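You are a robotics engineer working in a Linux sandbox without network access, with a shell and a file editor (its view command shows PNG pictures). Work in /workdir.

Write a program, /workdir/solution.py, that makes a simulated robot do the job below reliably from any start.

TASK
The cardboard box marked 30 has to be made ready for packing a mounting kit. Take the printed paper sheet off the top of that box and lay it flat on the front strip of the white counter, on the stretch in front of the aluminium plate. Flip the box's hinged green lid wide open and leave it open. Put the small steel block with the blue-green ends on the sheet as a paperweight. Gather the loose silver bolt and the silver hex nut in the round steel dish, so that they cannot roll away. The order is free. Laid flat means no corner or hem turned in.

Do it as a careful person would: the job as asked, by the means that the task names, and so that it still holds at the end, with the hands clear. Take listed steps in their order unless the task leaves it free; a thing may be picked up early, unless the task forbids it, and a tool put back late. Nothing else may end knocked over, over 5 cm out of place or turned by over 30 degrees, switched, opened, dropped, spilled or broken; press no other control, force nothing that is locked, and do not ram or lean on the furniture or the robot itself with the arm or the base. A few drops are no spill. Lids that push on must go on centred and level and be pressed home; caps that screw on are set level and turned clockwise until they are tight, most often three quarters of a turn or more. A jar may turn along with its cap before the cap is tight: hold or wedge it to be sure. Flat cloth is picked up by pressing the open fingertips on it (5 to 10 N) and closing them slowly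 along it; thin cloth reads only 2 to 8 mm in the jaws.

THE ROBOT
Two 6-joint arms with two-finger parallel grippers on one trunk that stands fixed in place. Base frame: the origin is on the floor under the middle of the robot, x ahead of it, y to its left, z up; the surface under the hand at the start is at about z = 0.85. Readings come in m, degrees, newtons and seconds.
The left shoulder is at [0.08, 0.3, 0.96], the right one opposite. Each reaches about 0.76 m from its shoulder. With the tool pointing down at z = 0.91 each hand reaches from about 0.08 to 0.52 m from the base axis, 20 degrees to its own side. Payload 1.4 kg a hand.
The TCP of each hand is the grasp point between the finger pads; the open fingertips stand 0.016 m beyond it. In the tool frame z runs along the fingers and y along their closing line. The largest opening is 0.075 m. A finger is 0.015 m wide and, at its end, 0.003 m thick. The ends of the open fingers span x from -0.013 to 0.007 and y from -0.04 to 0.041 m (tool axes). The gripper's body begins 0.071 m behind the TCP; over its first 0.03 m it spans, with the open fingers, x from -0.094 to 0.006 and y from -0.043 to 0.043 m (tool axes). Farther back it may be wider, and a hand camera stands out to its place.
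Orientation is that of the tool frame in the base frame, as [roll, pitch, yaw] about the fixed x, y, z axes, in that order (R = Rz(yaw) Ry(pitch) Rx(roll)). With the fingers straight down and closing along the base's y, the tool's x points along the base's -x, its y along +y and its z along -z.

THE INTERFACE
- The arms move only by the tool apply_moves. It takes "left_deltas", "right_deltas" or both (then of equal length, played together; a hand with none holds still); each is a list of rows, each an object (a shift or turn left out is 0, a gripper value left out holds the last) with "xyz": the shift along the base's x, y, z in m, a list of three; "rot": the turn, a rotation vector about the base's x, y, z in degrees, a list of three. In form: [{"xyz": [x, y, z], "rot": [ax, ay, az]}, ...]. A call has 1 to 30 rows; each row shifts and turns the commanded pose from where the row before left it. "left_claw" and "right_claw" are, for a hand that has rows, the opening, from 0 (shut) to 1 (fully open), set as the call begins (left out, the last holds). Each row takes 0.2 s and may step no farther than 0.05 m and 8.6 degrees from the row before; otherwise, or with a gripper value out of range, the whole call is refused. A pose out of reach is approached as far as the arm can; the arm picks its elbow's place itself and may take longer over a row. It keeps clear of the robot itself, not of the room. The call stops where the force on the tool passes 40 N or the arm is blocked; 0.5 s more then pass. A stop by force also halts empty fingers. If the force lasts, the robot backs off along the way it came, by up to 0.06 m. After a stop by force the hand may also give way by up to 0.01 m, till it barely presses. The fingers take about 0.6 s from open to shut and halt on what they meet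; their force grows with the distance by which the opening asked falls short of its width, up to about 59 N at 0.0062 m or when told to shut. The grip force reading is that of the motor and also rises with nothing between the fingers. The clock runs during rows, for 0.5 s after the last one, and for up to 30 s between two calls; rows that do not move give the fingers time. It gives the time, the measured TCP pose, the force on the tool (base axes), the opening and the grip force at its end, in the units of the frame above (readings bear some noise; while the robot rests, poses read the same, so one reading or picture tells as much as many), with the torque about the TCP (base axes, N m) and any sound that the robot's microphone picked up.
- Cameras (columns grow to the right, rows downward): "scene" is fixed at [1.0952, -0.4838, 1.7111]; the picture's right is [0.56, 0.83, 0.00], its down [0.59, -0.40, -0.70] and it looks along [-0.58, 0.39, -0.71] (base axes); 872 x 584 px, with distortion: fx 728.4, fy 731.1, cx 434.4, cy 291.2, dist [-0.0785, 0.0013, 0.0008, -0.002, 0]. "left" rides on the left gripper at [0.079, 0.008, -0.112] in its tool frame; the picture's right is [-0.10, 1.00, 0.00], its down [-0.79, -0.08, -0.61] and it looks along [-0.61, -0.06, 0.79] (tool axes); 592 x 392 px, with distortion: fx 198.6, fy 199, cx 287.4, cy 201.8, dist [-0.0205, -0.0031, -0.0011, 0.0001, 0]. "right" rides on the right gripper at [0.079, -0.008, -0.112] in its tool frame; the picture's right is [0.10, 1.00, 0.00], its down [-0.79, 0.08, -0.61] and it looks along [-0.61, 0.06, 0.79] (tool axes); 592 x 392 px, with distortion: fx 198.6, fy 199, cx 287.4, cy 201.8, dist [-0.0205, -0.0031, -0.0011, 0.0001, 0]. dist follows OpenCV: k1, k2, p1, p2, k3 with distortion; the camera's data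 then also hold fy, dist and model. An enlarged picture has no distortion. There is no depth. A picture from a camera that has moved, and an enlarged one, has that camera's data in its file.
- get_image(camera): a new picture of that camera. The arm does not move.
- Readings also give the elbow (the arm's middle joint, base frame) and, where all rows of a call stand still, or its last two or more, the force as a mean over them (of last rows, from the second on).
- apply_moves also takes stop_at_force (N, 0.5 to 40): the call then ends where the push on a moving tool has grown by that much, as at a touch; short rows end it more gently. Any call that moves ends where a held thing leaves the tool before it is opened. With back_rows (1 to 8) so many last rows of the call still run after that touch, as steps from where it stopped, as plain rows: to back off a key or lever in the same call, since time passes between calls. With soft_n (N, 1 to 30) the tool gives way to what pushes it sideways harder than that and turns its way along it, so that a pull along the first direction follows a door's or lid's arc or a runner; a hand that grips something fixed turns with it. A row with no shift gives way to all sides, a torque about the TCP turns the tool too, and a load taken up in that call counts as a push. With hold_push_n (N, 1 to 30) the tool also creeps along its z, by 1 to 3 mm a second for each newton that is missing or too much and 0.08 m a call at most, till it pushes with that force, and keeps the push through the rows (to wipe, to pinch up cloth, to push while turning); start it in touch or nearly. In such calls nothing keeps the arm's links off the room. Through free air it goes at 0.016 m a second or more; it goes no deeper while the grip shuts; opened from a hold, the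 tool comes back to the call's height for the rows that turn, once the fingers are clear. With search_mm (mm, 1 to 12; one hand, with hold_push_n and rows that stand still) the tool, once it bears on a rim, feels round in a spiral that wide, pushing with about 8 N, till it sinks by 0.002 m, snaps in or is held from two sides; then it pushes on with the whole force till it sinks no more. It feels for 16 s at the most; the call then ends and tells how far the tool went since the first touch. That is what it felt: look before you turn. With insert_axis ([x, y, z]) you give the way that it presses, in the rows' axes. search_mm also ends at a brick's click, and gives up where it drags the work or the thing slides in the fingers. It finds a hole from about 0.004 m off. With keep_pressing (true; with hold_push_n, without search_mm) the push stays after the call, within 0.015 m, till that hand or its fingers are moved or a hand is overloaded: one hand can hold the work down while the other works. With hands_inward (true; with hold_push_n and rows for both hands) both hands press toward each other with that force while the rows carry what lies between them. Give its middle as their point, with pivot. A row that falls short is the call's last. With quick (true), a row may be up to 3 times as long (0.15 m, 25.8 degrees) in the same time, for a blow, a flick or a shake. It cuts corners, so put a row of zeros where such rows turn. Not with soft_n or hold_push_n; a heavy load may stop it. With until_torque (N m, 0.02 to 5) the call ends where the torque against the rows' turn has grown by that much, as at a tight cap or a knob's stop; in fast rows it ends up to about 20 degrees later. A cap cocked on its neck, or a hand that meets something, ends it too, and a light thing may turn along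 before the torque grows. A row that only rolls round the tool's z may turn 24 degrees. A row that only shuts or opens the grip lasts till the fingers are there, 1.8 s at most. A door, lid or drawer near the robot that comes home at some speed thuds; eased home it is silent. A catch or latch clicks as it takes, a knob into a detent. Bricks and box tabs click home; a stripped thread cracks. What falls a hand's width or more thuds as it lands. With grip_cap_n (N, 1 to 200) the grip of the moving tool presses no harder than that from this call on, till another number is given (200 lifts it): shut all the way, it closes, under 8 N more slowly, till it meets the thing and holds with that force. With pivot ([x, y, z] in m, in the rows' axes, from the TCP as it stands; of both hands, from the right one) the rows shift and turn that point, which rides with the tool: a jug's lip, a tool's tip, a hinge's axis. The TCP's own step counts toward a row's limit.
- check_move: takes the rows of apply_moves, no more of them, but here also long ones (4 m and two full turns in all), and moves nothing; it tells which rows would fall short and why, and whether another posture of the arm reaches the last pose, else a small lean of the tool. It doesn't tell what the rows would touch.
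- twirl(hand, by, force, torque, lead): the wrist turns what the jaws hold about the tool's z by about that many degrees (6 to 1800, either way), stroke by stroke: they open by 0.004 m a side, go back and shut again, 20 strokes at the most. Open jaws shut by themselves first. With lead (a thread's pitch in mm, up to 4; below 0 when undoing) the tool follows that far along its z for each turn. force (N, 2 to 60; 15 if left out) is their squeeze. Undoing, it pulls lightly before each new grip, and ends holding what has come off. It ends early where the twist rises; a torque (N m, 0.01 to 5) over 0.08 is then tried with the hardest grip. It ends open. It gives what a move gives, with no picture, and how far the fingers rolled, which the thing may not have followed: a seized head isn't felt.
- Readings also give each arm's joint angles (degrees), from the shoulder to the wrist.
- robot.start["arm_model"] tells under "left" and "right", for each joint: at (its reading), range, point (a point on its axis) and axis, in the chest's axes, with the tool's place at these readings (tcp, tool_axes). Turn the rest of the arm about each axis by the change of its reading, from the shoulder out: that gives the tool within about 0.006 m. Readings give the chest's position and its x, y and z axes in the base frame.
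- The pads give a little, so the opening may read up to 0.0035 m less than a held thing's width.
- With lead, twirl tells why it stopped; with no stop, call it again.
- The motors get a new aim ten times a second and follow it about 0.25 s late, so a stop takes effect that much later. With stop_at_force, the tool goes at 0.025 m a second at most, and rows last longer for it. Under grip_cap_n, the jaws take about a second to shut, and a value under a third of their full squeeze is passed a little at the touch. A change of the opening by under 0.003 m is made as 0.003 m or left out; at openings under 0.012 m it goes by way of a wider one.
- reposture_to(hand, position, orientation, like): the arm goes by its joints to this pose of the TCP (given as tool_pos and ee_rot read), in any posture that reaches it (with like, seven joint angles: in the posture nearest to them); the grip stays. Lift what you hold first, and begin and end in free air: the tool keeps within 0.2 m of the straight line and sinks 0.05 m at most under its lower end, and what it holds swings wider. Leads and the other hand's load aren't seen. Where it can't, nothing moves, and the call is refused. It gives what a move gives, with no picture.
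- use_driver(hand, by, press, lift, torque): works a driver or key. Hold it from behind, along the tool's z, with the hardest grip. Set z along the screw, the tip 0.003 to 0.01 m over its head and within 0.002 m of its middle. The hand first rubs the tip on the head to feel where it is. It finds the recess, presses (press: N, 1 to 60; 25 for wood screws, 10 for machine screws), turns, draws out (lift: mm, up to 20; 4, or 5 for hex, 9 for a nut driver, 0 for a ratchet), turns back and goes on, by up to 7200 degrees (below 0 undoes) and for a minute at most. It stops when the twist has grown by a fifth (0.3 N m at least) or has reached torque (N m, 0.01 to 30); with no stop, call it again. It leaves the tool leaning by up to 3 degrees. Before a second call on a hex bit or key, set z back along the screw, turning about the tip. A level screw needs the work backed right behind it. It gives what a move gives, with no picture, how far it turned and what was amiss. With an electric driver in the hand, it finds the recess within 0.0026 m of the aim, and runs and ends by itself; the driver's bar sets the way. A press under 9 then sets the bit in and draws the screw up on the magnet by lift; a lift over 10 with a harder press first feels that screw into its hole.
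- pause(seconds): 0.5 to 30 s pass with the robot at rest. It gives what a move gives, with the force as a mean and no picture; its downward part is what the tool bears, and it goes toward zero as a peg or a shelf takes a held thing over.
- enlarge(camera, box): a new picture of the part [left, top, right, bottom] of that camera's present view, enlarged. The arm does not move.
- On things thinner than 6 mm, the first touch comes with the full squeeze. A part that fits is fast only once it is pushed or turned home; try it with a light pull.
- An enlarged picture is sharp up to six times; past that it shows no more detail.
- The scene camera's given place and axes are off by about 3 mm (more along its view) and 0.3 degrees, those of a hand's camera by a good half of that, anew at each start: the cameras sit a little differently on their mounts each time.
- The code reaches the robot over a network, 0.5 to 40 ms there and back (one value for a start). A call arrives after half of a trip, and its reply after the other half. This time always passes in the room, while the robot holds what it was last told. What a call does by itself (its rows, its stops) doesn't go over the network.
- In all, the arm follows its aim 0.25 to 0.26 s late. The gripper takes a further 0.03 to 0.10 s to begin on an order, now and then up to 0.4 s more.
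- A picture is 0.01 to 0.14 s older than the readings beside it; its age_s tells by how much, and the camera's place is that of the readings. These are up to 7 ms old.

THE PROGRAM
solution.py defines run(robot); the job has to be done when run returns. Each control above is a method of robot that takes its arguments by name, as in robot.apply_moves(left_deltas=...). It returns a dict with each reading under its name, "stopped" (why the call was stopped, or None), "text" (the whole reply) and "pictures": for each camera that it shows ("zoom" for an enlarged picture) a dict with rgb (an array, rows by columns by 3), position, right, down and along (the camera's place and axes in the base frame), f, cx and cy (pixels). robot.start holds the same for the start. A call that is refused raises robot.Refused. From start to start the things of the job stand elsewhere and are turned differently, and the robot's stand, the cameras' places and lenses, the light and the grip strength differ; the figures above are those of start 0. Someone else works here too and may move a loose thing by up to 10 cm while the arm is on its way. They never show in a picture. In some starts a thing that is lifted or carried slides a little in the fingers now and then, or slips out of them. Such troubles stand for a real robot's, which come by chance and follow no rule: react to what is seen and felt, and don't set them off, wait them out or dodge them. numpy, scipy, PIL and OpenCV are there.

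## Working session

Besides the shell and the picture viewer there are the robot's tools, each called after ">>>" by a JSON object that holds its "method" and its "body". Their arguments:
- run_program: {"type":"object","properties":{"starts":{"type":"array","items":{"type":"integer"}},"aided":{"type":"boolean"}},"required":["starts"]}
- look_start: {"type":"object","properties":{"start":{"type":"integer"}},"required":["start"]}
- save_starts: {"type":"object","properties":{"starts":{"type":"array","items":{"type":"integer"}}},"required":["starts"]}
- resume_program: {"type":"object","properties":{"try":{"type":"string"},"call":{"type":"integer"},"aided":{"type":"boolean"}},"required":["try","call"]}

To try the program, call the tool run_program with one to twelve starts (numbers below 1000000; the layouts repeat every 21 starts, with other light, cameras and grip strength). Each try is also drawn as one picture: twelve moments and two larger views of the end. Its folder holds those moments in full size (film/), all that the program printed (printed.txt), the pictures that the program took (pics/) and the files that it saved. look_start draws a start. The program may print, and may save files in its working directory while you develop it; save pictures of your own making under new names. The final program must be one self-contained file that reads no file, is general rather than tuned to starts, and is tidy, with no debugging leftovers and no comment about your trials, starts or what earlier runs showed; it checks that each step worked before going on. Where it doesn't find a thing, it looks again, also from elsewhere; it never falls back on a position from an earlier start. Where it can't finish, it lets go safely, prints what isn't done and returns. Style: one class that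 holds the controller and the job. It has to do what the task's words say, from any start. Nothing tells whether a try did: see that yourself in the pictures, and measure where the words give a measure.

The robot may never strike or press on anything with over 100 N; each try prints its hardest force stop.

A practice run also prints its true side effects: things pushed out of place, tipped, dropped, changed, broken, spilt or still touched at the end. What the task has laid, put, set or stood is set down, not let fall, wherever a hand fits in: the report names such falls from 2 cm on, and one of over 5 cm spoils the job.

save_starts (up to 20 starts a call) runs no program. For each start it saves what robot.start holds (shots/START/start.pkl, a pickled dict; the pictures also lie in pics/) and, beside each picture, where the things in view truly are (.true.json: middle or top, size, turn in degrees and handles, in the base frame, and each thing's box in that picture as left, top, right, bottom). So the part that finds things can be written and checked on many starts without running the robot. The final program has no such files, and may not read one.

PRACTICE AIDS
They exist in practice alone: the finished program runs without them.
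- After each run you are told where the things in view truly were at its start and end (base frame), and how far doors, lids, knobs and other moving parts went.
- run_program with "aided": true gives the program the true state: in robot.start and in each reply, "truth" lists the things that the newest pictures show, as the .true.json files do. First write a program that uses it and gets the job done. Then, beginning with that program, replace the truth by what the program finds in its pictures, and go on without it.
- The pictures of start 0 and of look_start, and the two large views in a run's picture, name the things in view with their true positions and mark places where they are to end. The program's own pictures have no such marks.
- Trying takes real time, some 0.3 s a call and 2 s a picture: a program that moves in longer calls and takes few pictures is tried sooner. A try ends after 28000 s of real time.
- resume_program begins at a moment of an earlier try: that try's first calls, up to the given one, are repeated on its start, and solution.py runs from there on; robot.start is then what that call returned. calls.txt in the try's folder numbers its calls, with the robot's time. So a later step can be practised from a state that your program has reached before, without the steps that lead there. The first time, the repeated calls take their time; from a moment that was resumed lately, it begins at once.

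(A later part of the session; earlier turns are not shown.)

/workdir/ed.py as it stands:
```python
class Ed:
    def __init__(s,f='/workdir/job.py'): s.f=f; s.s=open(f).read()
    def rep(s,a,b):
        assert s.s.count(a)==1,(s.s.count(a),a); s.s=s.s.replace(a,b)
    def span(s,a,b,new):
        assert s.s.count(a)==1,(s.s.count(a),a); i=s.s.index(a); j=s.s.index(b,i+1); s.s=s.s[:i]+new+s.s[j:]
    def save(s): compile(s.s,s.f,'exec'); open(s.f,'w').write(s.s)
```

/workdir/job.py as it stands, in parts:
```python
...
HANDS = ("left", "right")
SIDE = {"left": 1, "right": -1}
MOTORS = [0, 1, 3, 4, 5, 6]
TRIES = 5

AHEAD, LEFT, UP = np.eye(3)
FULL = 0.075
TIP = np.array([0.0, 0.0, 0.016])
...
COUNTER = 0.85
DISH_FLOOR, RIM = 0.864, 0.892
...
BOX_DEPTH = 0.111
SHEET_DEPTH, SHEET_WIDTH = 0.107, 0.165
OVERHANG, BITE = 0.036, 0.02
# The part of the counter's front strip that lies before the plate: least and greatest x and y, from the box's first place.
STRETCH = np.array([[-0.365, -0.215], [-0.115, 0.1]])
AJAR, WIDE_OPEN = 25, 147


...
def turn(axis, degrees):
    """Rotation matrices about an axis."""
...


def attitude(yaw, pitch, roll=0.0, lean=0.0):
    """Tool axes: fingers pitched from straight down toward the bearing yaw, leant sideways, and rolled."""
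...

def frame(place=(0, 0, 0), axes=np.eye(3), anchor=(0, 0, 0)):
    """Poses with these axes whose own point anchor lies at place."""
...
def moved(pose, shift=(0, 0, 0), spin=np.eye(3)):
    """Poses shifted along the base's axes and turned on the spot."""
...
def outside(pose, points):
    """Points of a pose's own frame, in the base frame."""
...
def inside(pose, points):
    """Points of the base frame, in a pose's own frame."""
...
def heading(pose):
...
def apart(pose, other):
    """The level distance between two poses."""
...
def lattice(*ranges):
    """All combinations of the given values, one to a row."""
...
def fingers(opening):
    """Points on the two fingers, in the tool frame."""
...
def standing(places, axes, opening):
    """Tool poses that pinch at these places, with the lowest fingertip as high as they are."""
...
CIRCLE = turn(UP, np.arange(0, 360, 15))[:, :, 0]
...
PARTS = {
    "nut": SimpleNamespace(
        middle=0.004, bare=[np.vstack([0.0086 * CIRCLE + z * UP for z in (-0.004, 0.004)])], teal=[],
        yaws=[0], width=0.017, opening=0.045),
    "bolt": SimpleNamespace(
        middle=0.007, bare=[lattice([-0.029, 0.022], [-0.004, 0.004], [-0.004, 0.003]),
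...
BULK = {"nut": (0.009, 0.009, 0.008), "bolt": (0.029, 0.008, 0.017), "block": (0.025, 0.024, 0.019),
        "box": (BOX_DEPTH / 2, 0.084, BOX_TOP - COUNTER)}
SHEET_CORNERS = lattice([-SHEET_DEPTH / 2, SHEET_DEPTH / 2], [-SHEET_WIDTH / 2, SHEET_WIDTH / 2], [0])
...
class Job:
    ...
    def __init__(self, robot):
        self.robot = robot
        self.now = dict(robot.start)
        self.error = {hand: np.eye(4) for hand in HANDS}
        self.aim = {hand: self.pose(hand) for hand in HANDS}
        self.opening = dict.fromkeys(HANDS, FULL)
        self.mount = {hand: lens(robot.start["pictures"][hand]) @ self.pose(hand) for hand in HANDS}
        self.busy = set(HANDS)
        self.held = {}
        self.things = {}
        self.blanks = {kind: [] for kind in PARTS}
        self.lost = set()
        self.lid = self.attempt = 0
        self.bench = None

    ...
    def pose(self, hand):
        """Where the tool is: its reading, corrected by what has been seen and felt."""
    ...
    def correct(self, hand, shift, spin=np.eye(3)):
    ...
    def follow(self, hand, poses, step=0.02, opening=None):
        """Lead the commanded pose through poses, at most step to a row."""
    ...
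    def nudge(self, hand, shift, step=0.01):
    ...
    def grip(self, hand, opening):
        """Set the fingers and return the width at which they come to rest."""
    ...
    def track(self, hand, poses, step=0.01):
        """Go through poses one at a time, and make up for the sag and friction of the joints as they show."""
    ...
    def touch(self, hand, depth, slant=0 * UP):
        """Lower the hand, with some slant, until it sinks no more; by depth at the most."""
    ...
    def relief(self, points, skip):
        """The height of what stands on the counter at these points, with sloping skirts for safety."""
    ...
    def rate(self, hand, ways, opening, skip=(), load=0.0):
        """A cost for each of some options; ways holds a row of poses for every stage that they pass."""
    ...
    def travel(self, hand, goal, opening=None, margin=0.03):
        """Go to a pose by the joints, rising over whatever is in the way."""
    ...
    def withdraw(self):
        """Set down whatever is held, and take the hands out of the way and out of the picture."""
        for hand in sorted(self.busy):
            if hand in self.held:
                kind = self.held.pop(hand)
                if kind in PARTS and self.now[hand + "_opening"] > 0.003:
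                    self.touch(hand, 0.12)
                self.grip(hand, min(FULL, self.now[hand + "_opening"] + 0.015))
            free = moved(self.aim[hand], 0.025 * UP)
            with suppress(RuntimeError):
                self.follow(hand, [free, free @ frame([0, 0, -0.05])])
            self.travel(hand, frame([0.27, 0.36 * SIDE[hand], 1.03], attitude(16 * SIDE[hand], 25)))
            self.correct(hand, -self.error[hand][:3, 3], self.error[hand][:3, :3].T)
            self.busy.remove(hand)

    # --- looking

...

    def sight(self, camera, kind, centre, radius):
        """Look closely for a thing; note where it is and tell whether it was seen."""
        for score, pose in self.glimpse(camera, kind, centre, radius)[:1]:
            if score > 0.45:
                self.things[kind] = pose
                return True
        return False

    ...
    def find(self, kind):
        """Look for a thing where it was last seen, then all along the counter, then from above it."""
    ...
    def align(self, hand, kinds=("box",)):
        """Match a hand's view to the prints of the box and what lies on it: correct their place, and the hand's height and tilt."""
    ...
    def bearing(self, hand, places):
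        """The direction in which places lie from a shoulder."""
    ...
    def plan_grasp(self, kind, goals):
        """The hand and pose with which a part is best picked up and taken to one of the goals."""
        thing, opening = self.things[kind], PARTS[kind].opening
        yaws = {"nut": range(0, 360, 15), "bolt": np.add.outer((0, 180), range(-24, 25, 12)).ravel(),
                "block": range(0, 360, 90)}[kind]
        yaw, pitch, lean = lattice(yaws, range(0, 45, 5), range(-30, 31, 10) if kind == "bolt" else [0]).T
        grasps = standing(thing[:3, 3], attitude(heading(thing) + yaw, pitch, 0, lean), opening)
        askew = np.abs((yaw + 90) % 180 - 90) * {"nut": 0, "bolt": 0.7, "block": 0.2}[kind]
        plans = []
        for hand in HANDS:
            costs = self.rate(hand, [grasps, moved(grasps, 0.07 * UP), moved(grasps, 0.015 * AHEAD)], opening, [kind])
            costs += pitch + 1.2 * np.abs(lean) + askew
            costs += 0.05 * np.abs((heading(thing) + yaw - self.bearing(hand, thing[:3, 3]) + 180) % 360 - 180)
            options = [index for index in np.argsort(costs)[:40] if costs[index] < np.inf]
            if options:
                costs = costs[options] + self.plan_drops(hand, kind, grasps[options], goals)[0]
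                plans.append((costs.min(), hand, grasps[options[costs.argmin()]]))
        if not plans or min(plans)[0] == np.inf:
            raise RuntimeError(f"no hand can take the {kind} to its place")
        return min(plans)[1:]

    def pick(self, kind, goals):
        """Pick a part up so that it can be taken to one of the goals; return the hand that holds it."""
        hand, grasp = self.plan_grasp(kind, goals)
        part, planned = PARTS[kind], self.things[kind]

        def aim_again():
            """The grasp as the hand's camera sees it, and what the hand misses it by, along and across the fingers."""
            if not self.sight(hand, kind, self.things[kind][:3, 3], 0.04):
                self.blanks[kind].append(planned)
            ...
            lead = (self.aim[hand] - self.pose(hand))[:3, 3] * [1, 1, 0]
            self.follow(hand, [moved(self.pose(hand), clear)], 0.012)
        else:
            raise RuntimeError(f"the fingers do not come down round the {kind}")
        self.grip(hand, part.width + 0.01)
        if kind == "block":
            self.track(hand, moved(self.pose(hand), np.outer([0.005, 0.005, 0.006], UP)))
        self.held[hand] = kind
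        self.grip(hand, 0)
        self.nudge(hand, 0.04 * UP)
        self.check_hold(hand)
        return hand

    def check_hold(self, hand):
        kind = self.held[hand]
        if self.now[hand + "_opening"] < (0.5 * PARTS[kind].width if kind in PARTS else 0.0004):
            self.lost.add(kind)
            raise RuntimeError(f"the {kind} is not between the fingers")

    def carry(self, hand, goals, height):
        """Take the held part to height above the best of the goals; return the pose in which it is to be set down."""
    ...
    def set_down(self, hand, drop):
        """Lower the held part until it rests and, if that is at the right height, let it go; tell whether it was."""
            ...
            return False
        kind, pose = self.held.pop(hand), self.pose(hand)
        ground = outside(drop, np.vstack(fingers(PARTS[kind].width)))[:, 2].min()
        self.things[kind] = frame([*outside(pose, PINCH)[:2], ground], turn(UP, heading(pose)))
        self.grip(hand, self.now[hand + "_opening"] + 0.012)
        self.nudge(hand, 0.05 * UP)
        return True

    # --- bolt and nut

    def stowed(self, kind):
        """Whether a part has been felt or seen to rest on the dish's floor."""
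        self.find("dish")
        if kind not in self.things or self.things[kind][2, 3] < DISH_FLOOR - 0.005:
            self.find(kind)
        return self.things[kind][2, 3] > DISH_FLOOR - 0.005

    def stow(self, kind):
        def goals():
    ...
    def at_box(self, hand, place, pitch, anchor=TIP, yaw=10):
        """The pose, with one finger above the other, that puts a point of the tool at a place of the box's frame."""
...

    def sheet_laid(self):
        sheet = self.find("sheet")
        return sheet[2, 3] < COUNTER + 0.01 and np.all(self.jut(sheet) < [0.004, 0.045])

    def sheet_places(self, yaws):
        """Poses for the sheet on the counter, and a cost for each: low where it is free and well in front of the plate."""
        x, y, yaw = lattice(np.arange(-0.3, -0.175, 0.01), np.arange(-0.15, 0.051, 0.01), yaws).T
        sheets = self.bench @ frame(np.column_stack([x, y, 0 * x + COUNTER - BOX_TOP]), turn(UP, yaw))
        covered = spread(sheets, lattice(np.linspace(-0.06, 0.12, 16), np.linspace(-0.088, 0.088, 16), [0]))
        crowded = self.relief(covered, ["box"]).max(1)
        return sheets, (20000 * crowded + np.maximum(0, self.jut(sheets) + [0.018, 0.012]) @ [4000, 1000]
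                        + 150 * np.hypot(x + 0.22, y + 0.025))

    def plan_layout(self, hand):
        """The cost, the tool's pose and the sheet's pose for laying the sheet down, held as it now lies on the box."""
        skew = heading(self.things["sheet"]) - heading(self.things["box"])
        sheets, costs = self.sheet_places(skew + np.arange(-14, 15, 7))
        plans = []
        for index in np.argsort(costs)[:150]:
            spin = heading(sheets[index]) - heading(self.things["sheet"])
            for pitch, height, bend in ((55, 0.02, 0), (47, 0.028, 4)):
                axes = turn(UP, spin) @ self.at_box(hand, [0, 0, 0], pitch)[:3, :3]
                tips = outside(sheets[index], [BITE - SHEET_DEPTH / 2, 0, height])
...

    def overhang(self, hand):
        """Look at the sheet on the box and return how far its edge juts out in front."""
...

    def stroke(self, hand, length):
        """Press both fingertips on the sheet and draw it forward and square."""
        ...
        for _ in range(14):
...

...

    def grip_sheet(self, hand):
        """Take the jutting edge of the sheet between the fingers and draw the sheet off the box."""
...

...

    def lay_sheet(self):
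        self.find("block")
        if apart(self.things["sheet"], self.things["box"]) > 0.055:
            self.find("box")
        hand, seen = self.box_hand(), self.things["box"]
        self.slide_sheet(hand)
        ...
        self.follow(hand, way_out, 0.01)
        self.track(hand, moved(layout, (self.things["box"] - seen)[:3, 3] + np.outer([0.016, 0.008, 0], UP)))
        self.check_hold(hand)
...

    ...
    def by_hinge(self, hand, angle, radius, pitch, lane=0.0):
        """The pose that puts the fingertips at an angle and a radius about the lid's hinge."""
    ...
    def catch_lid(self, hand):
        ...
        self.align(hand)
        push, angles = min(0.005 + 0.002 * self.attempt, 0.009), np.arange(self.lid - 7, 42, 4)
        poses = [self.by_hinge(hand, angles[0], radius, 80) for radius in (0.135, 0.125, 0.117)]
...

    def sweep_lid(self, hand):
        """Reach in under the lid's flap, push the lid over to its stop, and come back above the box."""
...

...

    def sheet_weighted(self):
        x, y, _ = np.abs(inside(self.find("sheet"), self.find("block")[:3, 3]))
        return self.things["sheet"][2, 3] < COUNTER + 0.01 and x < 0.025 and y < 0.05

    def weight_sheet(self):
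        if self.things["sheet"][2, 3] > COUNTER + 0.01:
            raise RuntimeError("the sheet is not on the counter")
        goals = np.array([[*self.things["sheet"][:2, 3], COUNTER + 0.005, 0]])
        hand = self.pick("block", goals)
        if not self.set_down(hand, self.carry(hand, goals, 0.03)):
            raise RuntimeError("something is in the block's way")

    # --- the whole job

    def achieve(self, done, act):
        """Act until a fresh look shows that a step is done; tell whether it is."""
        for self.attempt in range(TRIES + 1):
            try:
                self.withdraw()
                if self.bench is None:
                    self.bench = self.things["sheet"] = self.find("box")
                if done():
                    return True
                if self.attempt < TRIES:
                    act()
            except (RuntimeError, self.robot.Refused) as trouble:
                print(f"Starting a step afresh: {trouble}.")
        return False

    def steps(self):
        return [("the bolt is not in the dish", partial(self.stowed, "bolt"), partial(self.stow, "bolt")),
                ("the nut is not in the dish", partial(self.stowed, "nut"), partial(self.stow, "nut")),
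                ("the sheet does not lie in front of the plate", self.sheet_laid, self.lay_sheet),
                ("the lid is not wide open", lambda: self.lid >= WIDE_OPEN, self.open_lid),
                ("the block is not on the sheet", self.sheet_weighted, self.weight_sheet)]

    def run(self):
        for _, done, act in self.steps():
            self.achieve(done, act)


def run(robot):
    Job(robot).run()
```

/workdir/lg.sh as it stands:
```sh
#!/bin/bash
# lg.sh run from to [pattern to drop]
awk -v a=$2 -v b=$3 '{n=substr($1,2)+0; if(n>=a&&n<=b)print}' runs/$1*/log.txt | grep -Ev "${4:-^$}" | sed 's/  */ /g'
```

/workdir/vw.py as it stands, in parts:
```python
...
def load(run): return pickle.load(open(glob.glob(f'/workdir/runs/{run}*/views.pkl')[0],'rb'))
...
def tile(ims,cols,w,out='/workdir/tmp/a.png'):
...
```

View /workdir/tmp/a.png

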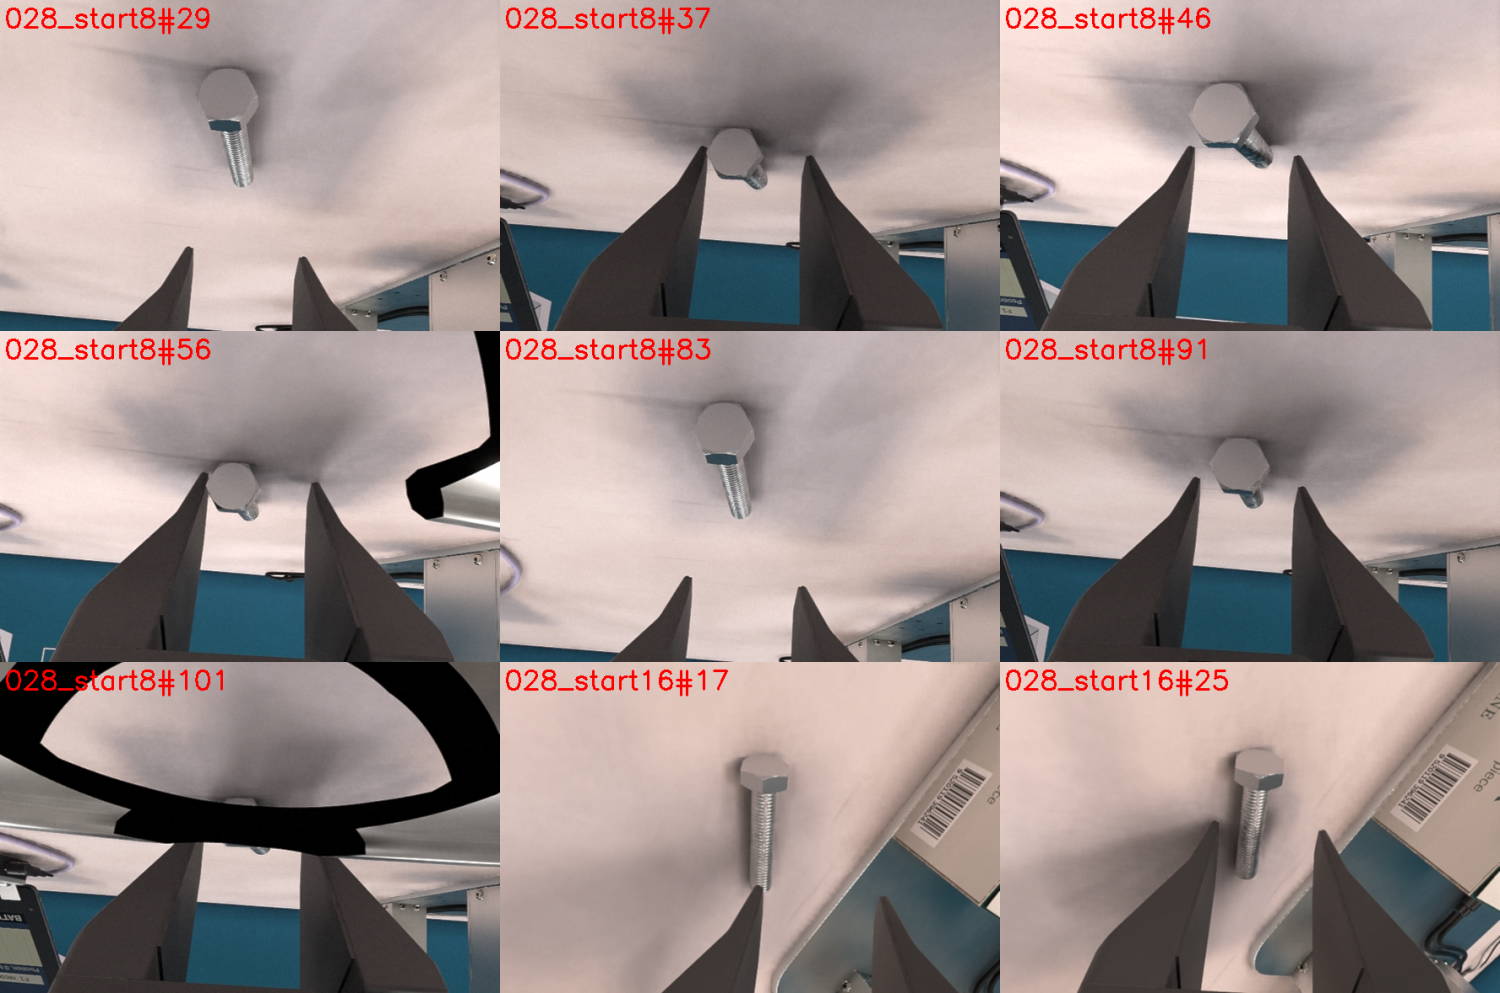

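```bash
cd /workdir && awk '/align/{f=1} f' runs/028_start16/log.txt | head -42 | sed 's/  */ /g; s/ op [0-9.]*//' | cut -c1-130; echo; grep -E "catch_lid|lid " runs/028_start16/log.txt | sed 's/  */ /g; s/ op [0-9.]*//' | cut -c1-130; grep align runs/028_start16/log.txt | tail -3; ls runs/028_start16 runs/028_start16/film
```

```text
#131 align left 0.79 dz [2] [ 0.3 -0.2 -0. ] box [697 96] 0.7 | true ('[696 95]', 0.0) -0.0
#132 overhang [-2] yaw 0.7 ('[695 95 918]', 1.0) [696 95 886]
#133 travel l aim [679 99 971] at 675.8 98.4 972.7 rot [ 0.6 0.1 -0.3] F [-7 2 -1]
#134 stroke l aim [679 99 946] at 677.9 97.2 952.8 rot [ 0.4 -0.6 -0.3] F [ 8 -3 2]
#135 touch l aim [677 99 942] at 676.0 97.0 945.6 rot [ 0.3 -0. -0.1] F [1 0 2]
#136 touch l aim [675 99 938] at 673.7 97.6 935.9 rot [ 0.4 0.4 -0.1] F [ 4 -2 0]
#137 touch l aim [674 99 934] at 675.4 97.2 935.1 rot [ 0.1 -0.4 -0. ] F [ 8 -4 2]
#138 touch l aim [672 99 930] at 676.4 95.8 935.2 rot [-0.4 -1.3 -0. ] F [12 -4 3]
#139 stroke l aim [665 99 918] at 675.7 95.1 934.0 rot [-1.1 -3.2 -0. ] F [ 5 -2 3]
#140 stroke l aim [659 99 918] at 669.9 96.8 933.8 rot [-1. -3.5 0.2] F [11 -4 1]
#141 stroke l aim [653 99 918] at 664.0 97.5 933.6 rot [-1. -3.4 0.2] F [ 6 -2 4]
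#142 stroke l aim [647 99 918] at 658.0 97.2 933.4 rot [-1. -3.3 0.2] F [ 4 -2 1]
#143 stroke l aim [641 98 918] at 651.9 97.3 933.6 rot [-1. -3.3 0.2] F [ 5 -1 -1]
#144 stroke l aim [635 98 918] at 645.2 96.9 933.8 rot [-1. -3.4 0.2] F [2 0 0]
#145 stroke l aim [629 98 918] at 639.7 97.5 933.3 rot [-1. -3.3 0.2] F [ 4 -2 2]
#146 stroke l aim [640 98 938] at 638.8 99.4 943.2 rot [ 0.1 -0.6 0.4] F [-6 2 -1]
#147 stroke l aim [640 98 983] at 639.4 99.3 974.4 rot [0.6 0.6 0.3] F [-7 3 -4]
#148 travel l aim [587 96 979] at 590.4 96.5 972.8 rot [-0.6 0.1 0.4] F [ 6 -2 1]
#149 overhang [5] yaw 2.7 ('[687 95 918]', 1.0) [696 95 886]
#150 travel l aim [679 98 971] at 675.9 96.3 974.1 rot [ 0.3 -0.2 -0.2] F [-8 2 -2]
#151 stroke l aim [679 98 946] at 678.3 96.0 954.8 rot [ 0.1 -0.7 -0.2] F [ 7 -3 3]
#152 touch l aim [677 98 942] at 675.8 96.8 944.1 rot [ 0.4 0. -0.1] F [ 4 -3 2]
#153 touch l aim [675 98 938] at 674.8 97.4 937.4 rot [ 0.4 0.2 -0.2] F [ 8 -3 1]
#154 touch l aim [674 98 934] at 677.0 96.2 935.5 rot [ 0. -0.7 -0.1] F [ 8 -3 1]
#155 touch l aim [672 98 930] at 676.8 95.7 934.8 rot [-0.4 -1.4 -0. ] F [ 5 -2 1]
#156 touch l aim [671 98 926] at 677.0 95.1 934.7 rot [-0.7 -2. 0. ] F [ 7 -2 0]
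#157 stroke l aim [663 97 914] at 675.2 94.3 933.7 rot [-1.2 -4. 0.1] F [ 6 -2 2]
#158 stroke l aim [657 97 914] at 671.1 96.2 933.0 rot [-1.3 -4.2 0.3] F [0 0 1]
#159 stroke l aim [651 97 914] at 664.6 96.9 933.4 rot [-1.2 -4.1 0.6] F [ 8 -3 0]
#160 stroke l aim [645 97 914] at 659.0 97.7 933.2 rot [-1.2 -4. 0.7] F [ 5 -1 0]
#161 stroke l aim [639 97 914] at 652.4 96.8 934.0 rot [-1.4 -4.2 0.4] F [ 7 -3 0]
#162 stroke l aim [633 97 914] at 647.2 98.0 933.7 rot [-1.4 -4.2 0.7] F [ 6 -2 0]
#163 stroke l aim [627 97 914] at 640.3 97.9 933.0 rot [-1.2 -4.1 0.9] F [ 5 -2 5]
#164 stroke l aim [640 98 938] at 638.3 99.2 940.9 rot [-0.2 -0.5 0.4] F [-10 3 -1]
#165 stroke l aim [640 98 983] at 638.5 99.2 970.3 rot [0.3 0.9 0.4] F [ 6 -2 -3]
#166 travel l aim [587 96 979] at 587.5 97.3 971.5 rot [-0.2 0.4 0.3] F [ 5 -3 0]
#167 overhang [14] yaw 7.5 ('[678 94 918]', 1.0) [695 96 886]
#168 travel l aim [679 97 971] at 675.2 96.5 974.1 rot [ 0.4 0. -0. ] F [-6 3 -1]
#169 stroke l aim [679 97 946] at 677.5 95.4 955.6 rot [ 0.2 -0.5 -0.1] F [0 0 2]
#170 touch l aim [677 97 942] at 675.1 96.1 945.5 rot [ 0.4 0. -0. ] F [ 4 -2 1]
#171 touch l aim [675 96 938] at 674.0 96.6 938.3 rot [ 0.5 0.3 -0. ] F [ 2 -2 1]
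#172 touch l aim [674 96 934] at 675.0 96.2 935.5 rot [ 0.3 -0.2 0. ] F [ 0 -1 0]

#237 see_lid l aim [583 100 972] at 581.5 100.8 979.9 rot [-0.5 -0.6 0.1] F [0 0 4]
#239 lid 0 true (-0.0, '[751 96 918]')
#240 catch_lid l aim [589 100 922] at 589.6 102.0 927.1 rot [-0.6 -0.2 -0.3] F [0 0 2]
#242 catch_lid l aim [605 97 903] at 601.2 98.7 904.2 rot [-0.2 0.4 0.2] F [-4 2 2]
#243 catch_lid l aim [617 95 904] at 613.7 97.0 907.8 rot [-0.8 -0.4 0.2] F [-4 1 3]
#244 catch_lid l aim [626 95 902] at 623.2 97.4 907.0 rot [-0.8 -0.4 0.2] F [-4 1 1]
#245 catch_lid l aim [636 95 902] at 631.1 95.1 905.8 rot [-0.7 -0.5 0.3] F [-7 1 3]
#246 catch_lid l aim [639 96 910] at 633.0 95.0 906.6 rot [-0.4 -0.1 0.3] F [-6 1 -1]
#247 catch_lid l aim [640 98 923] at 633.2 95.8 907.7 rot [ 0.3 1.5 -0.3] F [-3 0 -3]
#248 catch_lid l aim [643 98 942] at 633.6 96.9 910.7 rot [ 1.4 3.9 -0.6] F [-2 0 -3]
#249 catch_lid l aim [647 98 955] at 637.0 97.9 921.2 rot [ 1.6 4.6 -0.5] F [-1 0 -4]
#250 catch_lid l aim [650 97 963] at 644.5 96.7 945.1 rot [ 0.4 2. -0.2] F [-3 0 -2]
#251 catch_lid l aim [648 98 970] at 645.6 98.5 957.7 rot [-0.2 1. -0.1] F [ 0 -1 -2]
#252 catch_lid l aim [648 96 973] at 645.8 97.9 959.6 rot [-0.1 1.1 -0.1] F [ 0 -1 -2]
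#253 catch_lid l aim [651 95 980] at 647.9 97.2 966.2 rot [-0. 1.2 -0.1] F [-2 2 -3]
#254 catch_lid l aim [654 95 987] at 651.4 96.8 974.4 rot [-0.2 1. -0. ] F [ 1 -2 -2]
#255 catch_lid l aim [659 95 993] at 655.5 95.7 980.6 rot [-0.2 1. 0.1] F [-1 -1 -2]
#256 catch_lid l aim [664 96 999] at 660.7 97.6 987.4 rot [-0.2 0.8 0.3] F [-1 0 -2]
#257 catch_lid l aim [669 96 1005] at 665.6 97.3 995.6 rot [-0.3 0.6 0.3] F [-1 1 -3]
#258 catch_lid l aim [590 97 992] at 592.0 100.1 986.3 rot [-0.1 0.2 0.2] F [ 6 -4 -2]
#259 see_lid l aim [588 96 972] at 586.5 98.3 973.8 rot [-0.1 -0.7 0.2] F [-5 5 -2]
#261 lid 15 true (14.4, '[765 95 918]')
#238 align left 0.80 dz [3] [ 0.7 -0.6 -0. ] box [699 98] 0.8 | true ('[695 96]', 0.0) -0.0
#241 align left 0.75 dz [2] [ 1.2 -0.  -0. ] box [699 94] 0.1 | true ('[695 96]', 0.0) -0.0
#260 align left 0.71 dz [4] [ 0.9 -0.1 -0. ] box [711 97] 1.3 | true ('[709 95]', 1.0) 14.4
runs/028_start16:
calls.txt
film
film.png
log.txt
pics
printed.txt
solution.py
views.pkl

runs/028_start16/film:
00_0s.png
01_23s.png
02_53s.png
03_70s.png
04_95s.png
05_123s.png
06_146s.png
07_185s.png
08_218s.png
09_263s.png
10_329s.png
11_388s.png
```

```bash
cd /workdir && python3 - <<'E'
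from vw import *
V=load('028_start16'); print([(v['n'],v['camera'],v.get('kind')) for v in V if v['n']>205])
E
./lg.sh 028_start16 211 237 touch| sed 's/ op / /' | cut -c1-140
```

```text
[(213, 'scene', 'sheet'), (214, 'scene', 'block'), (216, 'left', None), (217, 'left', None), (220, 'left', None), (234, 'scene', 'sheet'), (235, 'scene', 'box'), (238, 'left', None), (239, 'left', None), (241, 'left', None), (260, 'left', None), (261, 'left', None)]
#211 withdraw l aim [624 104 1036] at 623.3 104.8 1031.1 rot [0.1 0.7 0.3] 60.0 F [11 -4 4]
#212 travel l aim [270 360 1030] at 270.8 361.6 1028.9 rot [ 0. -0.4 -0.1] 60.0 F [1 1 2]
#213 glimpse scene sheet 0.03 0.84 [662 86 918] 12; 0.13 [700 105 851] -2 | true ('[662 84 918]', None)
#214 glimpse scene block 0.03 0.74 [402 207 850] 132 | true ('[404 205 859]', 131.0)
#215 travel l aim [587 96 979] at 583.1 101.2 978.6 rot [-0.3 0.4 0.1] 74.9 F [-6 4 -2]
#216 align left 0.48 dz [-2] [-0.4 -0.7 0. ] box [697 96] 1.6 | true ('[695 96]', 0.0) -0.0
#217 overhang [32] yaw 12.7 ('[662 84 918]', 1.0) [695 96 886]
#218 grip_sheet l aim [564 75 925] at 563.9 77.6 929.3 rot [-0.5 -0.2 -0.1] 74.9 F [1 0 2]
#219 grip l aim [564 75 925] at 563.8 77.2 929.6 rot [-0.6 -0.3 -0.1] 39.9 F [0 0 2]
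#220 align left 0.60 dz [6] [1. 1.1 0. ] box [698 94] 0.2 | true ('[695 96]', 0.0) -0.0
#221 grip_sheet l aim [577 76 916] at 572.8 80.1 915.9 rot [0.1 0.4 0.2] 39.9 F [-3 1 2]
#222 grip_sheet l aim [590 74 917] at 586.1 76.4 920.6 rot [-0.7 -0.5 0.2] 39.9 F [-3 1 2]
#223 grip_sheet l aim [604 74 913] at 600.4 76.2 917.9 rot [-0.8 -0.4 0.2] 39.9 F [-6 4 3]
#224 grip_sheet l aim [619 74 912] at 615.5 77.4 916.5 rot [-0.9 -0.4 0.3] 39.9 F [-5 4 2]
#225 grip l aim [619 74 912] at 615.9 77.1 915.1 rot [-0.8 -0.5 0.3] 1.5 F [-3 0 1]
#226 lay_sheet l aim [506 76 911] at 506.5 79.2 908.4 rot [-0.1 -0.3 -0.1] 1.1 F [ 4 -1 -5]
#227 lay_sheet l aim [430 60 895] at 429.8 62.6 891.1 rot [0.1 0.2 0.1] 1.1 F [ 4 -2 -2]
#228 lay_sheet l aim [430 57 890] at 429.3 60.7 891.5 rot [-0.3 -0. 0.1] 1.1 F [0 2 2]
#229 lay_sheet l aim [430 56 879] at 430.3 58.6 882.3 rot [-0.3 -0.1 0.1] 1.1 F [ 2 -1 1]
#230 lay_sheet l aim [436 55 888] at 432.9 59.0 884.3 rot [-0.1 0.1 0.3] 22.4 F [-1 1 -1]
#231 lay_sheet l aim [391 55 888] at 391.3 57.4 884.6 rot [ 0.1 0.3 -0.3] 22.4 F [ 2 -3 0]
#232 withdraw l aim [367 59 956] at 364.9 63.4 949.4 rot [ 0.3 0.6 -0.3] 22.4 F [ 1 1 -2]
#233 travel l aim [270 360 1030] at 272.2 363.1 1031.2 rot [ 0.6 -0.4 0. ] 22.4 F [1 0 2]
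#234 glimpse scene sheet 0.03 0.75 [472 68 851] 12; 0.19 [504 53 918] 3 | true ('[474 67 853]', None)
#234 STEP lay_sheet True t=352 real=743
#235 glimpse scene box 0.11 0.81 [694 97 917] 0; 0.12 [688 60 917] 174 | true ('[695 96 886]', -90.0)
#236 travel l aim [568 100 988] at 563.1 104.8 986.9 rot [-0.2 0.2 0.3] 0.0 F [-2 2 0]
#237 see_lid l aim [583 100 972] at 581.5 100.8 979.9 rot [-0.5 -0.6 0.1] 0.0 F [0 0 4]
```

View /workdir/runs/028_start16/film/11_388s.png

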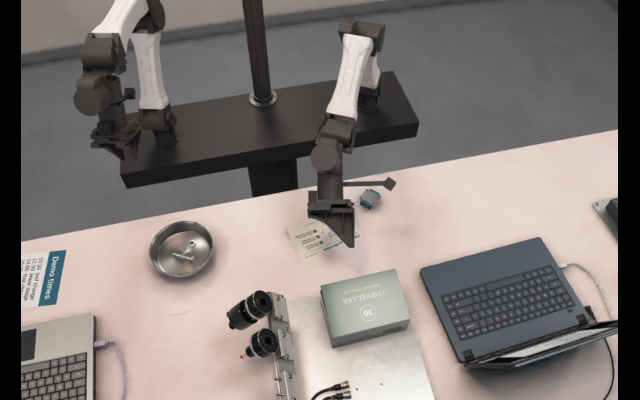

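```bash
cd /workdir && python3 vw.py 3 500 028_start16:213,216,217,220,234,235
```

```text
(no output)
```

View /workdir/tmp/a.png

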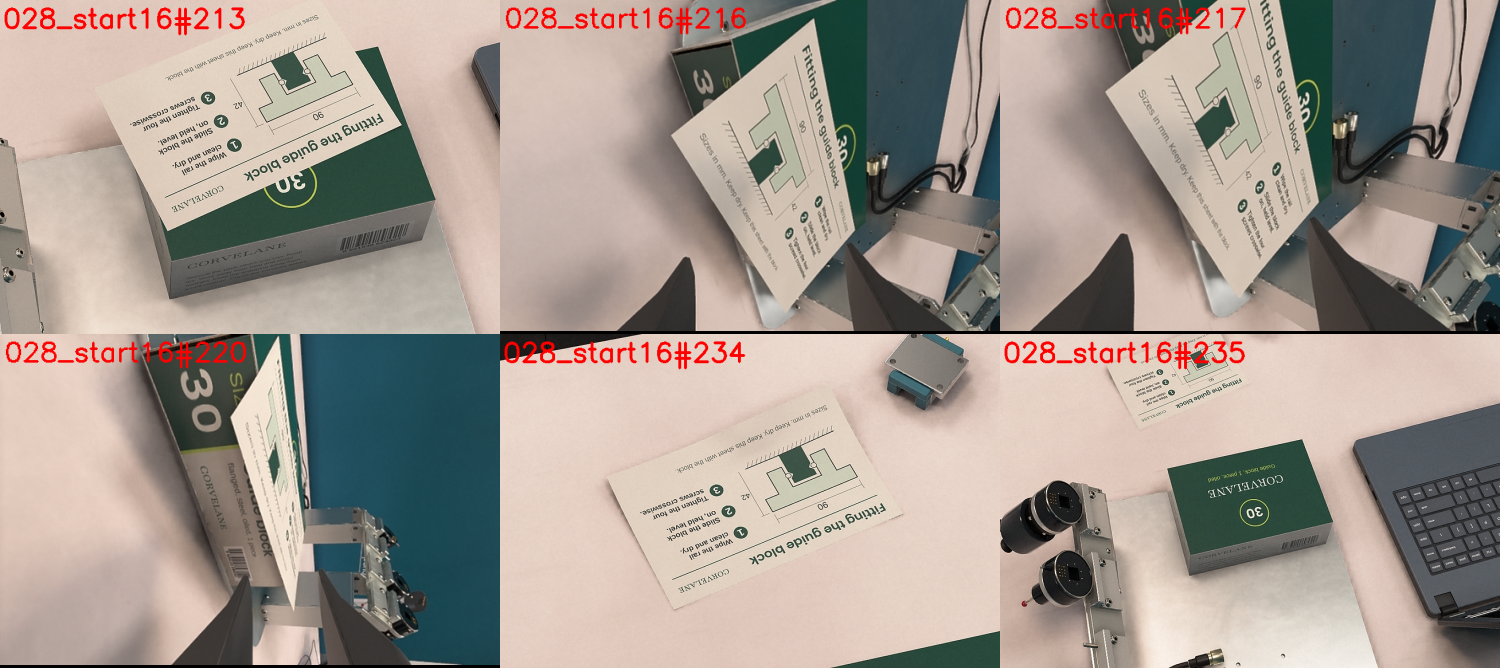

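```bash
cd /workdir
cat > tmp/e2.py <<'E'
from ed import Ed
e=Ed()
e.rep('TRIES = 5\n','TRIES = (4, 2, 0)\n')
e.rep('OVERHANG, BITE = 0.036, 0.02','OVERHANG, BITE = 0.036, 0.02\nPRESS = 0.03')
e.rep('''        self.lid = self.attempt = 0
''','''        self.lid = self.catches = self.acts = 0
        self.random = np.random.default_rng(0)
''')
e.rep('''                    self.touch(hand, 0.12)
''','''                    self.touch(hand, 0.12)
                self.lost.add(kind)
''')
e.rep('''            self.lost.add(kind)
            raise RuntimeError(f"the {kind} is not between''','''            raise RuntimeError(f"the {kind} is not between''')
e.rep('''    def sight(self, camera, kind, centre, radius):''','''    def sight(self, camera, kind, centre, radius, least=0.45):''')
e.rep('''            if score > 0.45:
                self.things[kind] = pose
                return True''','''            if score > least:
                self.things[kind] = pose
                return True''')
e.rep('''            costs += pitch + 1.2 * np.abs(lean) + askew
''','''            costs += pitch + 1.2 * np.abs(lean) + askew + 20 * (kind in self.lost) * self.random.random(len(costs))
''')
e.rep('''        if not plans or min(plans)[0] == np.inf:
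            raise RuntimeError(f"no hand can take the {kind} to its place")
        return min(plans)[1:]
''','''        return min(plans, default=(np.inf, None, None), key=lambda plan: plan[0])
''')
e.rep('''"""The hand and pose with which''','''"""The cost, the hand and the pose with which''')
e.span('    def pick(self','        self.grip(hand, 0)\n        self.nudge(hand, 0.04','''    def straddle(self, hand, kind, grasp):
        """Bring the open fingers down round a part, steering by the hand's camera."""
        part, planned = PARTS[kind], self.things[kind]

        def aim_again():
            """The grasp as it has last been seen, and what the hand misses it by, along and across the fingers."""
            period = 90 if kind == "block" else 180
            twist = (kind != "nut") * ((heading(self.things[kind]) - heading(planned) + period / 2) % period - period / 2)
            if abs(twist) > 20 or apart(planned, self.things[kind]) > 0.05:
                raise RuntimeError(f"the {kind} has been moved")
            goal = standing(self.things[kind][:3, 3], turn(UP, twist) @ grasp[:3, :3], part.opening)
            return goal, np.abs((goal - self.pose(hand))[:3, 3] @ turn(UP, heading(goal)))[:2]

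        self.travel(hand, moved(grasp, 0.07 * UP), part.opening)
        goal, lead, clear = grasp, 0, (0.02 + BULK[kind][2]) * UP
        for _ in range(3):
            self.follow(hand, [moved(goal, clear)], 0.012)
            if not self.sight(hand, kind, self.things[kind][:3, 3], 0.04):
                self.blanks[kind].append(self.things.pop(kind))
                raise RuntimeError(f"the {kind} is not where it was")
            goal, miss = aim_again()
            if np.all(miss < [0.018, 0.012]):
                break
        for _ in range(5):
            self.follow(hand, [moved(goal, lead + clear), moved(goal, lead + 0.008 * UP)], 0.012)
            self.touch(hand, 0.045)
            self.correct(hand, (goal - self.pose(hand))[2, 3] * UP)
            self.sight(hand, kind, self.things[kind][:3, 3], 0.03, 0.6)
            goal, miss = aim_again()
            if np.all(miss < [0.004 if kind == "nut" else 0.009, 0.006]):
                return
            lead = (self.aim[hand] - self.pose(hand))[:3, 3] * [1, 1, 0]
            self.follow(hand, [moved(self.pose(hand), clear + 0.008 * UP)], 0.012)
        raise RuntimeError(f"the fingers do not come down round the {kind}")

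    def pick(self, kind, goals):
        """Pick a part up so that it can be taken to one of the goals; return the hand that holds it."""
        cost, hand, grasp = self.plan_grasp(kind, goals)
        if cost > AWKWARD:
            handy = self.free_places(kind, [0.4, np.clip(goals[0, 1], -0.08, 0.08)])
            if self.plan_grasp(kind, handy)[0] < cost - 30:
                self.relocate(kind, handy)
                self.find(kind)
                cost, hand, grasp = self.plan_grasp(kind, goals)
        if cost == np.inf:
            raise RuntimeError(f"no hand can take the {kind} to its place")
        part = PARTS[kind]
        self.straddle(hand, kind, grasp)
        sink = (part.opening - part.width) / 2 * abs(grasp[2, 1]) + 0.003 * (kind != "block")
        self.follow(hand, [moved(self.aim[hand], -sink * UP)] * 4, opening=part.width + 0.01)
        if kind == "block":
            self.track(hand, moved(self.pose(hand), np.outer([0.005, 0.005, 0.006], UP)))
        self.held[hand] = kind
''')
e.rep('AJAR, WIDE_OPEN = 25, 147','AJAR, WIDE_OPEN = 25, 147\nAWKWARD = 120')
e.rep('''    # --- bolt and nut
''','''    def relocate(self, kind, goals):
        """Move a part to the best of some goals on the counter."""
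        hand = self.pick(kind, goals)
        if not self.set_down(hand, self.carry(hand, goals, 0.03)):
            raise RuntimeError(f"something is in the {kind}'s way")
        self.withdraw()

    def free_places(self, kind, *wishes):
        """Goals on the front strip that leave room for the hand, the cheaper the nearer they are to a wished place."""
        offsets = lattice(np.arange(-0.06, 0.061, 0.03), np.arange(-0.09, 0.091, 0.03))
        places = np.vstack([np.column_stack([wish + offsets, np.full(len(offsets), COUNTER)]) for wish in wishes])
        crowded = self.relief(places[:, None] + np.vstack([radius * CIRCLE for radius in (0.025, 0.05, 0.07)]), [kind])
        near_edge = inside(self.bench, places)[:, 0] < STRETCH[0, 0] + 0.06
        costs = np.tile(200 * np.linalg.norm(offsets, axis=1), len(wishes)) + 5000 * crowded.max(1) + 200 * near_edge
        return np.column_stack([places, costs])[np.argsort(costs)[:8]]

    # --- bolt and nut
''')
e.span('    def stroke(self','    def grip_sheet(self','''    def plan_drag(self, hands, spots, shift):
        """The hand and pose with which the fingertips are best pressed on one of some spots (x, y, z, cost) and shifted."""
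        index, pitch, yaw = lattice(range(len(spots)), range(60, 10, -4), (0, -15, 15)).astype(int).T
        places, plans = spots[index, :3], []
        for hand in hands:
            starts = frame(places, attitude(self.bearing(hand, places) + yaw, pitch), TIP)
            costs = self.rate(hand, [moved(starts, way) for way in (0.04 * UP, 0 * UP, shift)], 0.06, ["box"] * (places[0, 2] > RIM))
            costs += spots[index, 3] + 0.3 * pitch + 0.2 * np.abs(yaw)
            plans.append((costs.min(), hand, starts[costs.argmin()]))
        return min(plans, key=lambda plan: plan[0])[1:]

    def drag(self, hand, start, shift, twist):
        """Press both fingertips firmly on the sheet, then shift and turn it with them."""
        back = turn(UP, heading(start))[:, 0]
        self.travel(hand, moved(start, 0.045 * UP), 0.06)
        self.follow(hand, [moved(start, 0.02 * UP)])
        self.touch(hand, 0.04, 0.4 * back)
        self.nudge(hand, (PRESS - (self.pose(hand) - self.aim[hand])[2, 3]) * (0.6 * back - UP), 0.004)
        end = self.pose(hand)[:3, 3] + shift
        for spin in turn(UP, np.clip(twist, -20, 20) * np.array([0.6, 0.4, 0, 0, 0, 0, 0])):
            rest = (end - self.pose(hand)[:3, 3]) * [1, 1, 0]
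            if np.linalg.norm(rest) < 0.004:
                break
            self.follow(hand, [moved(self.aim[hand], 0.7 * rest, spin)], 0.004)
        self.follow(hand, [moved(self.aim[hand], (self.pose(hand) - self.aim[hand])[:3, 3] + 0.005 * UP)], 0.008)
        self.nudge(hand, 0.045 * UP)

    def slide_sheet(self, hand):
        """Drag the sheet forward on the box until its edge can be gripped."""
        for strokes in range(5):
            self.travel(hand, self.at_box(hand, [-0.1, 0, 0.05], 42), FULL)
            if strokes == 0:
                self.align(hand, ["box", "sheet"])
            missing = OVERHANG - self.overhang(hand)
            if missing < 0.008:
                return
            box = self.things["box"]
            sheet = np.linalg.inv(box) @ self.things["sheet"]
            x, y = lattice((0, -0.006), (0, 0.02 * SIDE[hand])).T
            spots = outside(box, np.column_stack([x, y + sheet[1, 3], 0 * x]))
            shift = -missing * box[:3, 0]
            start = self.plan_drag([hand], np.column_stack([spots, 150 * np.hypot(x, y)]), shift)[1]
            self.drag(hand, start, shift, -heading(sheet))
        raise RuntimeError("the sheet does not slide")

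    def shift_sheet(self):
        """Drag a sheet that lies on the counter to its place."""
        sheet = self.things["sheet"]
        skew = (heading(sheet) - heading(self.bench) + 90) % 180 - 90
        twist = np.clip(-skew, -20, 20)
        weighted = np.all(np.abs(inside(sheet, self.things["block"][:3, 3])[:2]) < SHEET_CORNERS[-1, :2])
        places, costs = self.sheet_places([skew + twist], ["block"] * int(weighted))
        shift = (places[np.argmin(costs + [200 * apart(place, sheet) for place in places])] - sheet)[:3, 3] * [1, 1, 0]
        x, y = lattice((0, -0.035, 0.035), (0, -0.04, 0.04)).T
        spots = np.column_stack([outside(sheet, np.column_stack([x, y, 0 * x])), 300 * np.hypot(x, y)])
        self.drag(*self.plan_drag(HANDS, spots, shift), shift, twist)

''')
e.rep('def sheet_places(self, yaws):','def sheet_places(self, yaws, skip=()):')
e.rep('self.relief(covered, ["box"])','self.relief(covered, ["box", *skip])')
e.rep('((55, 0.02, 0), (47, 0.028, 4))','((63, 0.022, 0), (55, 0.026, 4), (47, 0.032, 8))')
e.rep('''        self.find("block")
        if apart(self.things["sheet"], self.things["box"]) > 0.055:
            self.find("box")
''','''        with suppress(RuntimeError):
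            self.clear_stretch()
        if self.things["sheet"][2, 3] < COUNTER + 0.01:
            return self.shift_sheet()
        if apart(self.things["sheet"], self.things["box"]) > 0.055:
            self.find("box")
''')
e.rep('''    def lay_sheet(self):
''','''    def clear_stretch(self):
        """Move the block aside if it leaves the sheet no good place."""
        self.find("block")
        if self.sheet_places([0])[1].min() > self.sheet_places([0], ["block"])[1].min() + 30 and not self.on_sheet("block"):
            self.relocate("block", self.free_places("block", *outside(self.bench, [[-0.24, -0.25, 0], [-0.24, 0.2, 0]])[:, :2]))

    def lay_sheet(self):
''')
e.rep('''        with suppress(RuntimeError):
            self.clear_stretch()
''','''        self.clear_stretch()
''')
e.rep('''        weighted = np.all(np.abs(inside(sheet, self.things["block"][:3, 3])[:2]) < SHEET_CORNERS[-1, :2])
        places, costs = self.sheet_places([skew + twist], ["block"] * int(weighted))
''','''        places, costs = self.sheet_places([skew + twist], ["block"] if self.on_sheet("block") else [])
''')
e.rep('''    def sheet_laid(self):''','''    def on_sheet(self, kind, margin=0.0):
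        offset = np.abs(inside(self.things["sheet"], self.things[kind][:3, 3]))
        return np.all(offset < [SHEET_DEPTH / 2 - margin, SHEET_WIDTH / 2 - margin, 0.02])

    def sheet_laid(self):''')
e.rep('''np.outer([0.016, 0.008, 0], UP)))''','''np.outer([0.016, 0.008, 0], UP + AHEAD)))''')
e.span('''        push, angles = min(''','''    def sweep_lid''','''        self.track(hand, [self.by_hinge(hand, self.lid - 5, radius, 80) for radius in (0.137, 0.127, 0.118, 0.112)], 0.005)
        push, self.catches = min(0.006 + 0.002 * self.catches, 0.01), self.catches + 1
        self.follow(hand, [moved(self.by_hinge(hand, angle, BOX_DEPTH, 80), (push + 0.0001 * angle) * self.things["box"][:3, 0])
                           for angle in np.linspace(self.lid - 6, 44, 14)], 0.003)
        self.follow(hand, [self.by_hinge(hand, 44, 0.14, 80), self.by_hinge(hand, 27, 0.165, 70)], 0.01)

''')
e.span('''    def sheet_weighted(self):''','''def run(robot):''','''    def sheet_weighted(self):
        self.find("sheet")
        self.find("block")
        return self.on_sheet("block", 0.03)

    def weight_sheet(self):
        if self.things["sheet"][2, 3] > COUNTER + 0.01:
            raise RuntimeError("the sheet is not on the counter")
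        self.relocate("block", np.array([[*self.things["sheet"][:2, 3], COUNTER + 0.005, 0]]))

    # --- the whole job

    def achieve(self, done, act, tries):
        """Act, so many times at the most, until a fresh look shows that a step is done; tell whether it is."""
        for attempt in range(tries + 1):
            try:
                self.withdraw()
                if self.bench is None:
                    self.bench = self.things["sheet"] = self.find("box")
                if done():
                    return True
                if attempt < tries:
                    self.acts += 1
                    act()
            except (RuntimeError, self.robot.Refused) as trouble:
                print(f"Starting a step afresh: {trouble}.")
        return False

    def run(self):
        """Go through the steps, and through them again until nothing more needs doing."""
        steps = [("the bolt is not in the dish", partial(self.stowed, "bolt"), partial(self.stow, "bolt")),
                 ("the nut is not in the dish", partial(self.stowed, "nut"), partial(self.stow, "nut")),
                 ("the sheet does not lie in front of the plate", self.sheet_laid, self.lay_sheet),
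                 ("the lid is not wide open", lambda: self.lid >= WIDE_OPEN, self.open_lid),
                 ("the block is not on the sheet", self.sheet_weighted, self.weight_sheet)]
        for tries in TRIES:
            self.acts = 0
            undone = [complaint for complaint, done, act in steps if not self.achieve(done, act, tries)]
            if not self.acts:
                break
        with suppress(RuntimeError, self.robot.Refused):
            self.withdraw()
        print(f"Not done: {'; '.join(undone)}." if undone else "The job is done.")


''')
e.save()
E
PYTHONPATH=. python3 tmp/e2.py; cat t_plan.py
```

```text
import pickle,json,time,sys,glob
from types import SimpleNamespace
import job; from job import *
from devjob import NAMES,mm
def make(n):
    st=pickle.load(open(f'shots/{n}/start.pkl','rb')); j=Job(SimpleNamespace(start=st))
    T={}
    for f in glob.glob(f'shots/{n}/pics/*.true.json')+glob.glob(f'shots/{n}/*.true.json'):
        d=json.load(open(f)); 
        for t in (d if isinstance(d,list) else d.get('things',[])): T[t['name']]=t
    for k,z in (('nut',COUNTER),('bolt',COUNTER),('block',COUNTER),('dish',RIM),('sheet',BOX_TOP)):
        if NAMES[k] in T: t=T[NAMES[k]]; j.things[k]=frame([*t['centre'][:2],z],turn(UP,t.get('yaw',0) if k!='sheet' else 0))
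    j.things['box']=j.bench=j.things['sheet']
    return j
if __name__=='__main__':
  for n in (0,3,4,5,6,7,8,9,10,11,12,14,15,16,18,19):
    j=make(n); out=f'{n} box{mm(j.bench[:2,3])} dish{mm(j.things["dish"][:2,3])}'; t0=time.time()
    for k in ('bolt','nut'):
        if k not in j.things: out+=' no '+k; continue
        offsets = np.vstack([[0, 0, 0], (0.03 if k == "nut" else 0.014) * CIRCLE[::4]])
        goals=np.column_stack([[*j.things["dish"][:2, 3], DISH_FLOOR] + offsets, 200 * np.linalg.norm(offsets, axis=1)])
        try:
            h,g=j.plan_grasp(k,goals); c,d=j.plan_drops(h,k,g[None],goals)
            out+=f' | {k}{mm(g[:2,3])} {h[0]} tilt{np.degrees(np.arccos(-g[2,2])):.0f} lean{np.degrees(np.arcsin(g[2,1])):.0f} room{1000*j.room(g,PARTS[k].opening,[k]):.0f} drop{c[0]:.0f}'
            j.things[k]=frame([*d[0][:2,3],DISH_FLOOR],turn(UP,heading(d[0])))
        except RuntimeError as e: out+=f' | {e}'
    h=j.box_hand(); j.things['sheet']=moved(j.things['sheet'],spin=turn(UP,10)); c,l,sh=j.plan_layout(h); ctr=sh[:3,3]; out+=f' | lay {h[0]} {c:.0f} {mm(ctr[:2]-j.bench[:2,3])} yaw{heading(sh):.0f} p{np.degrees(np.arccos(-l[2,2])):.0f} jut{mm(j.jut(sh))}'
    if 'block' in j.things:
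        try:
            h,g=j.plan_grasp('block',np.array([[*ctr[:2],COUNTER+.005,0]])); out+=f' | block{mm(g[:2,3])} {h[0]} tilt{np.degrees(np.arccos(-g[2,2])):.0f}'
        except RuntimeError as e: out+=f' | {e}'
    print(out,f'{time.time()-t0:.1f}s')
```

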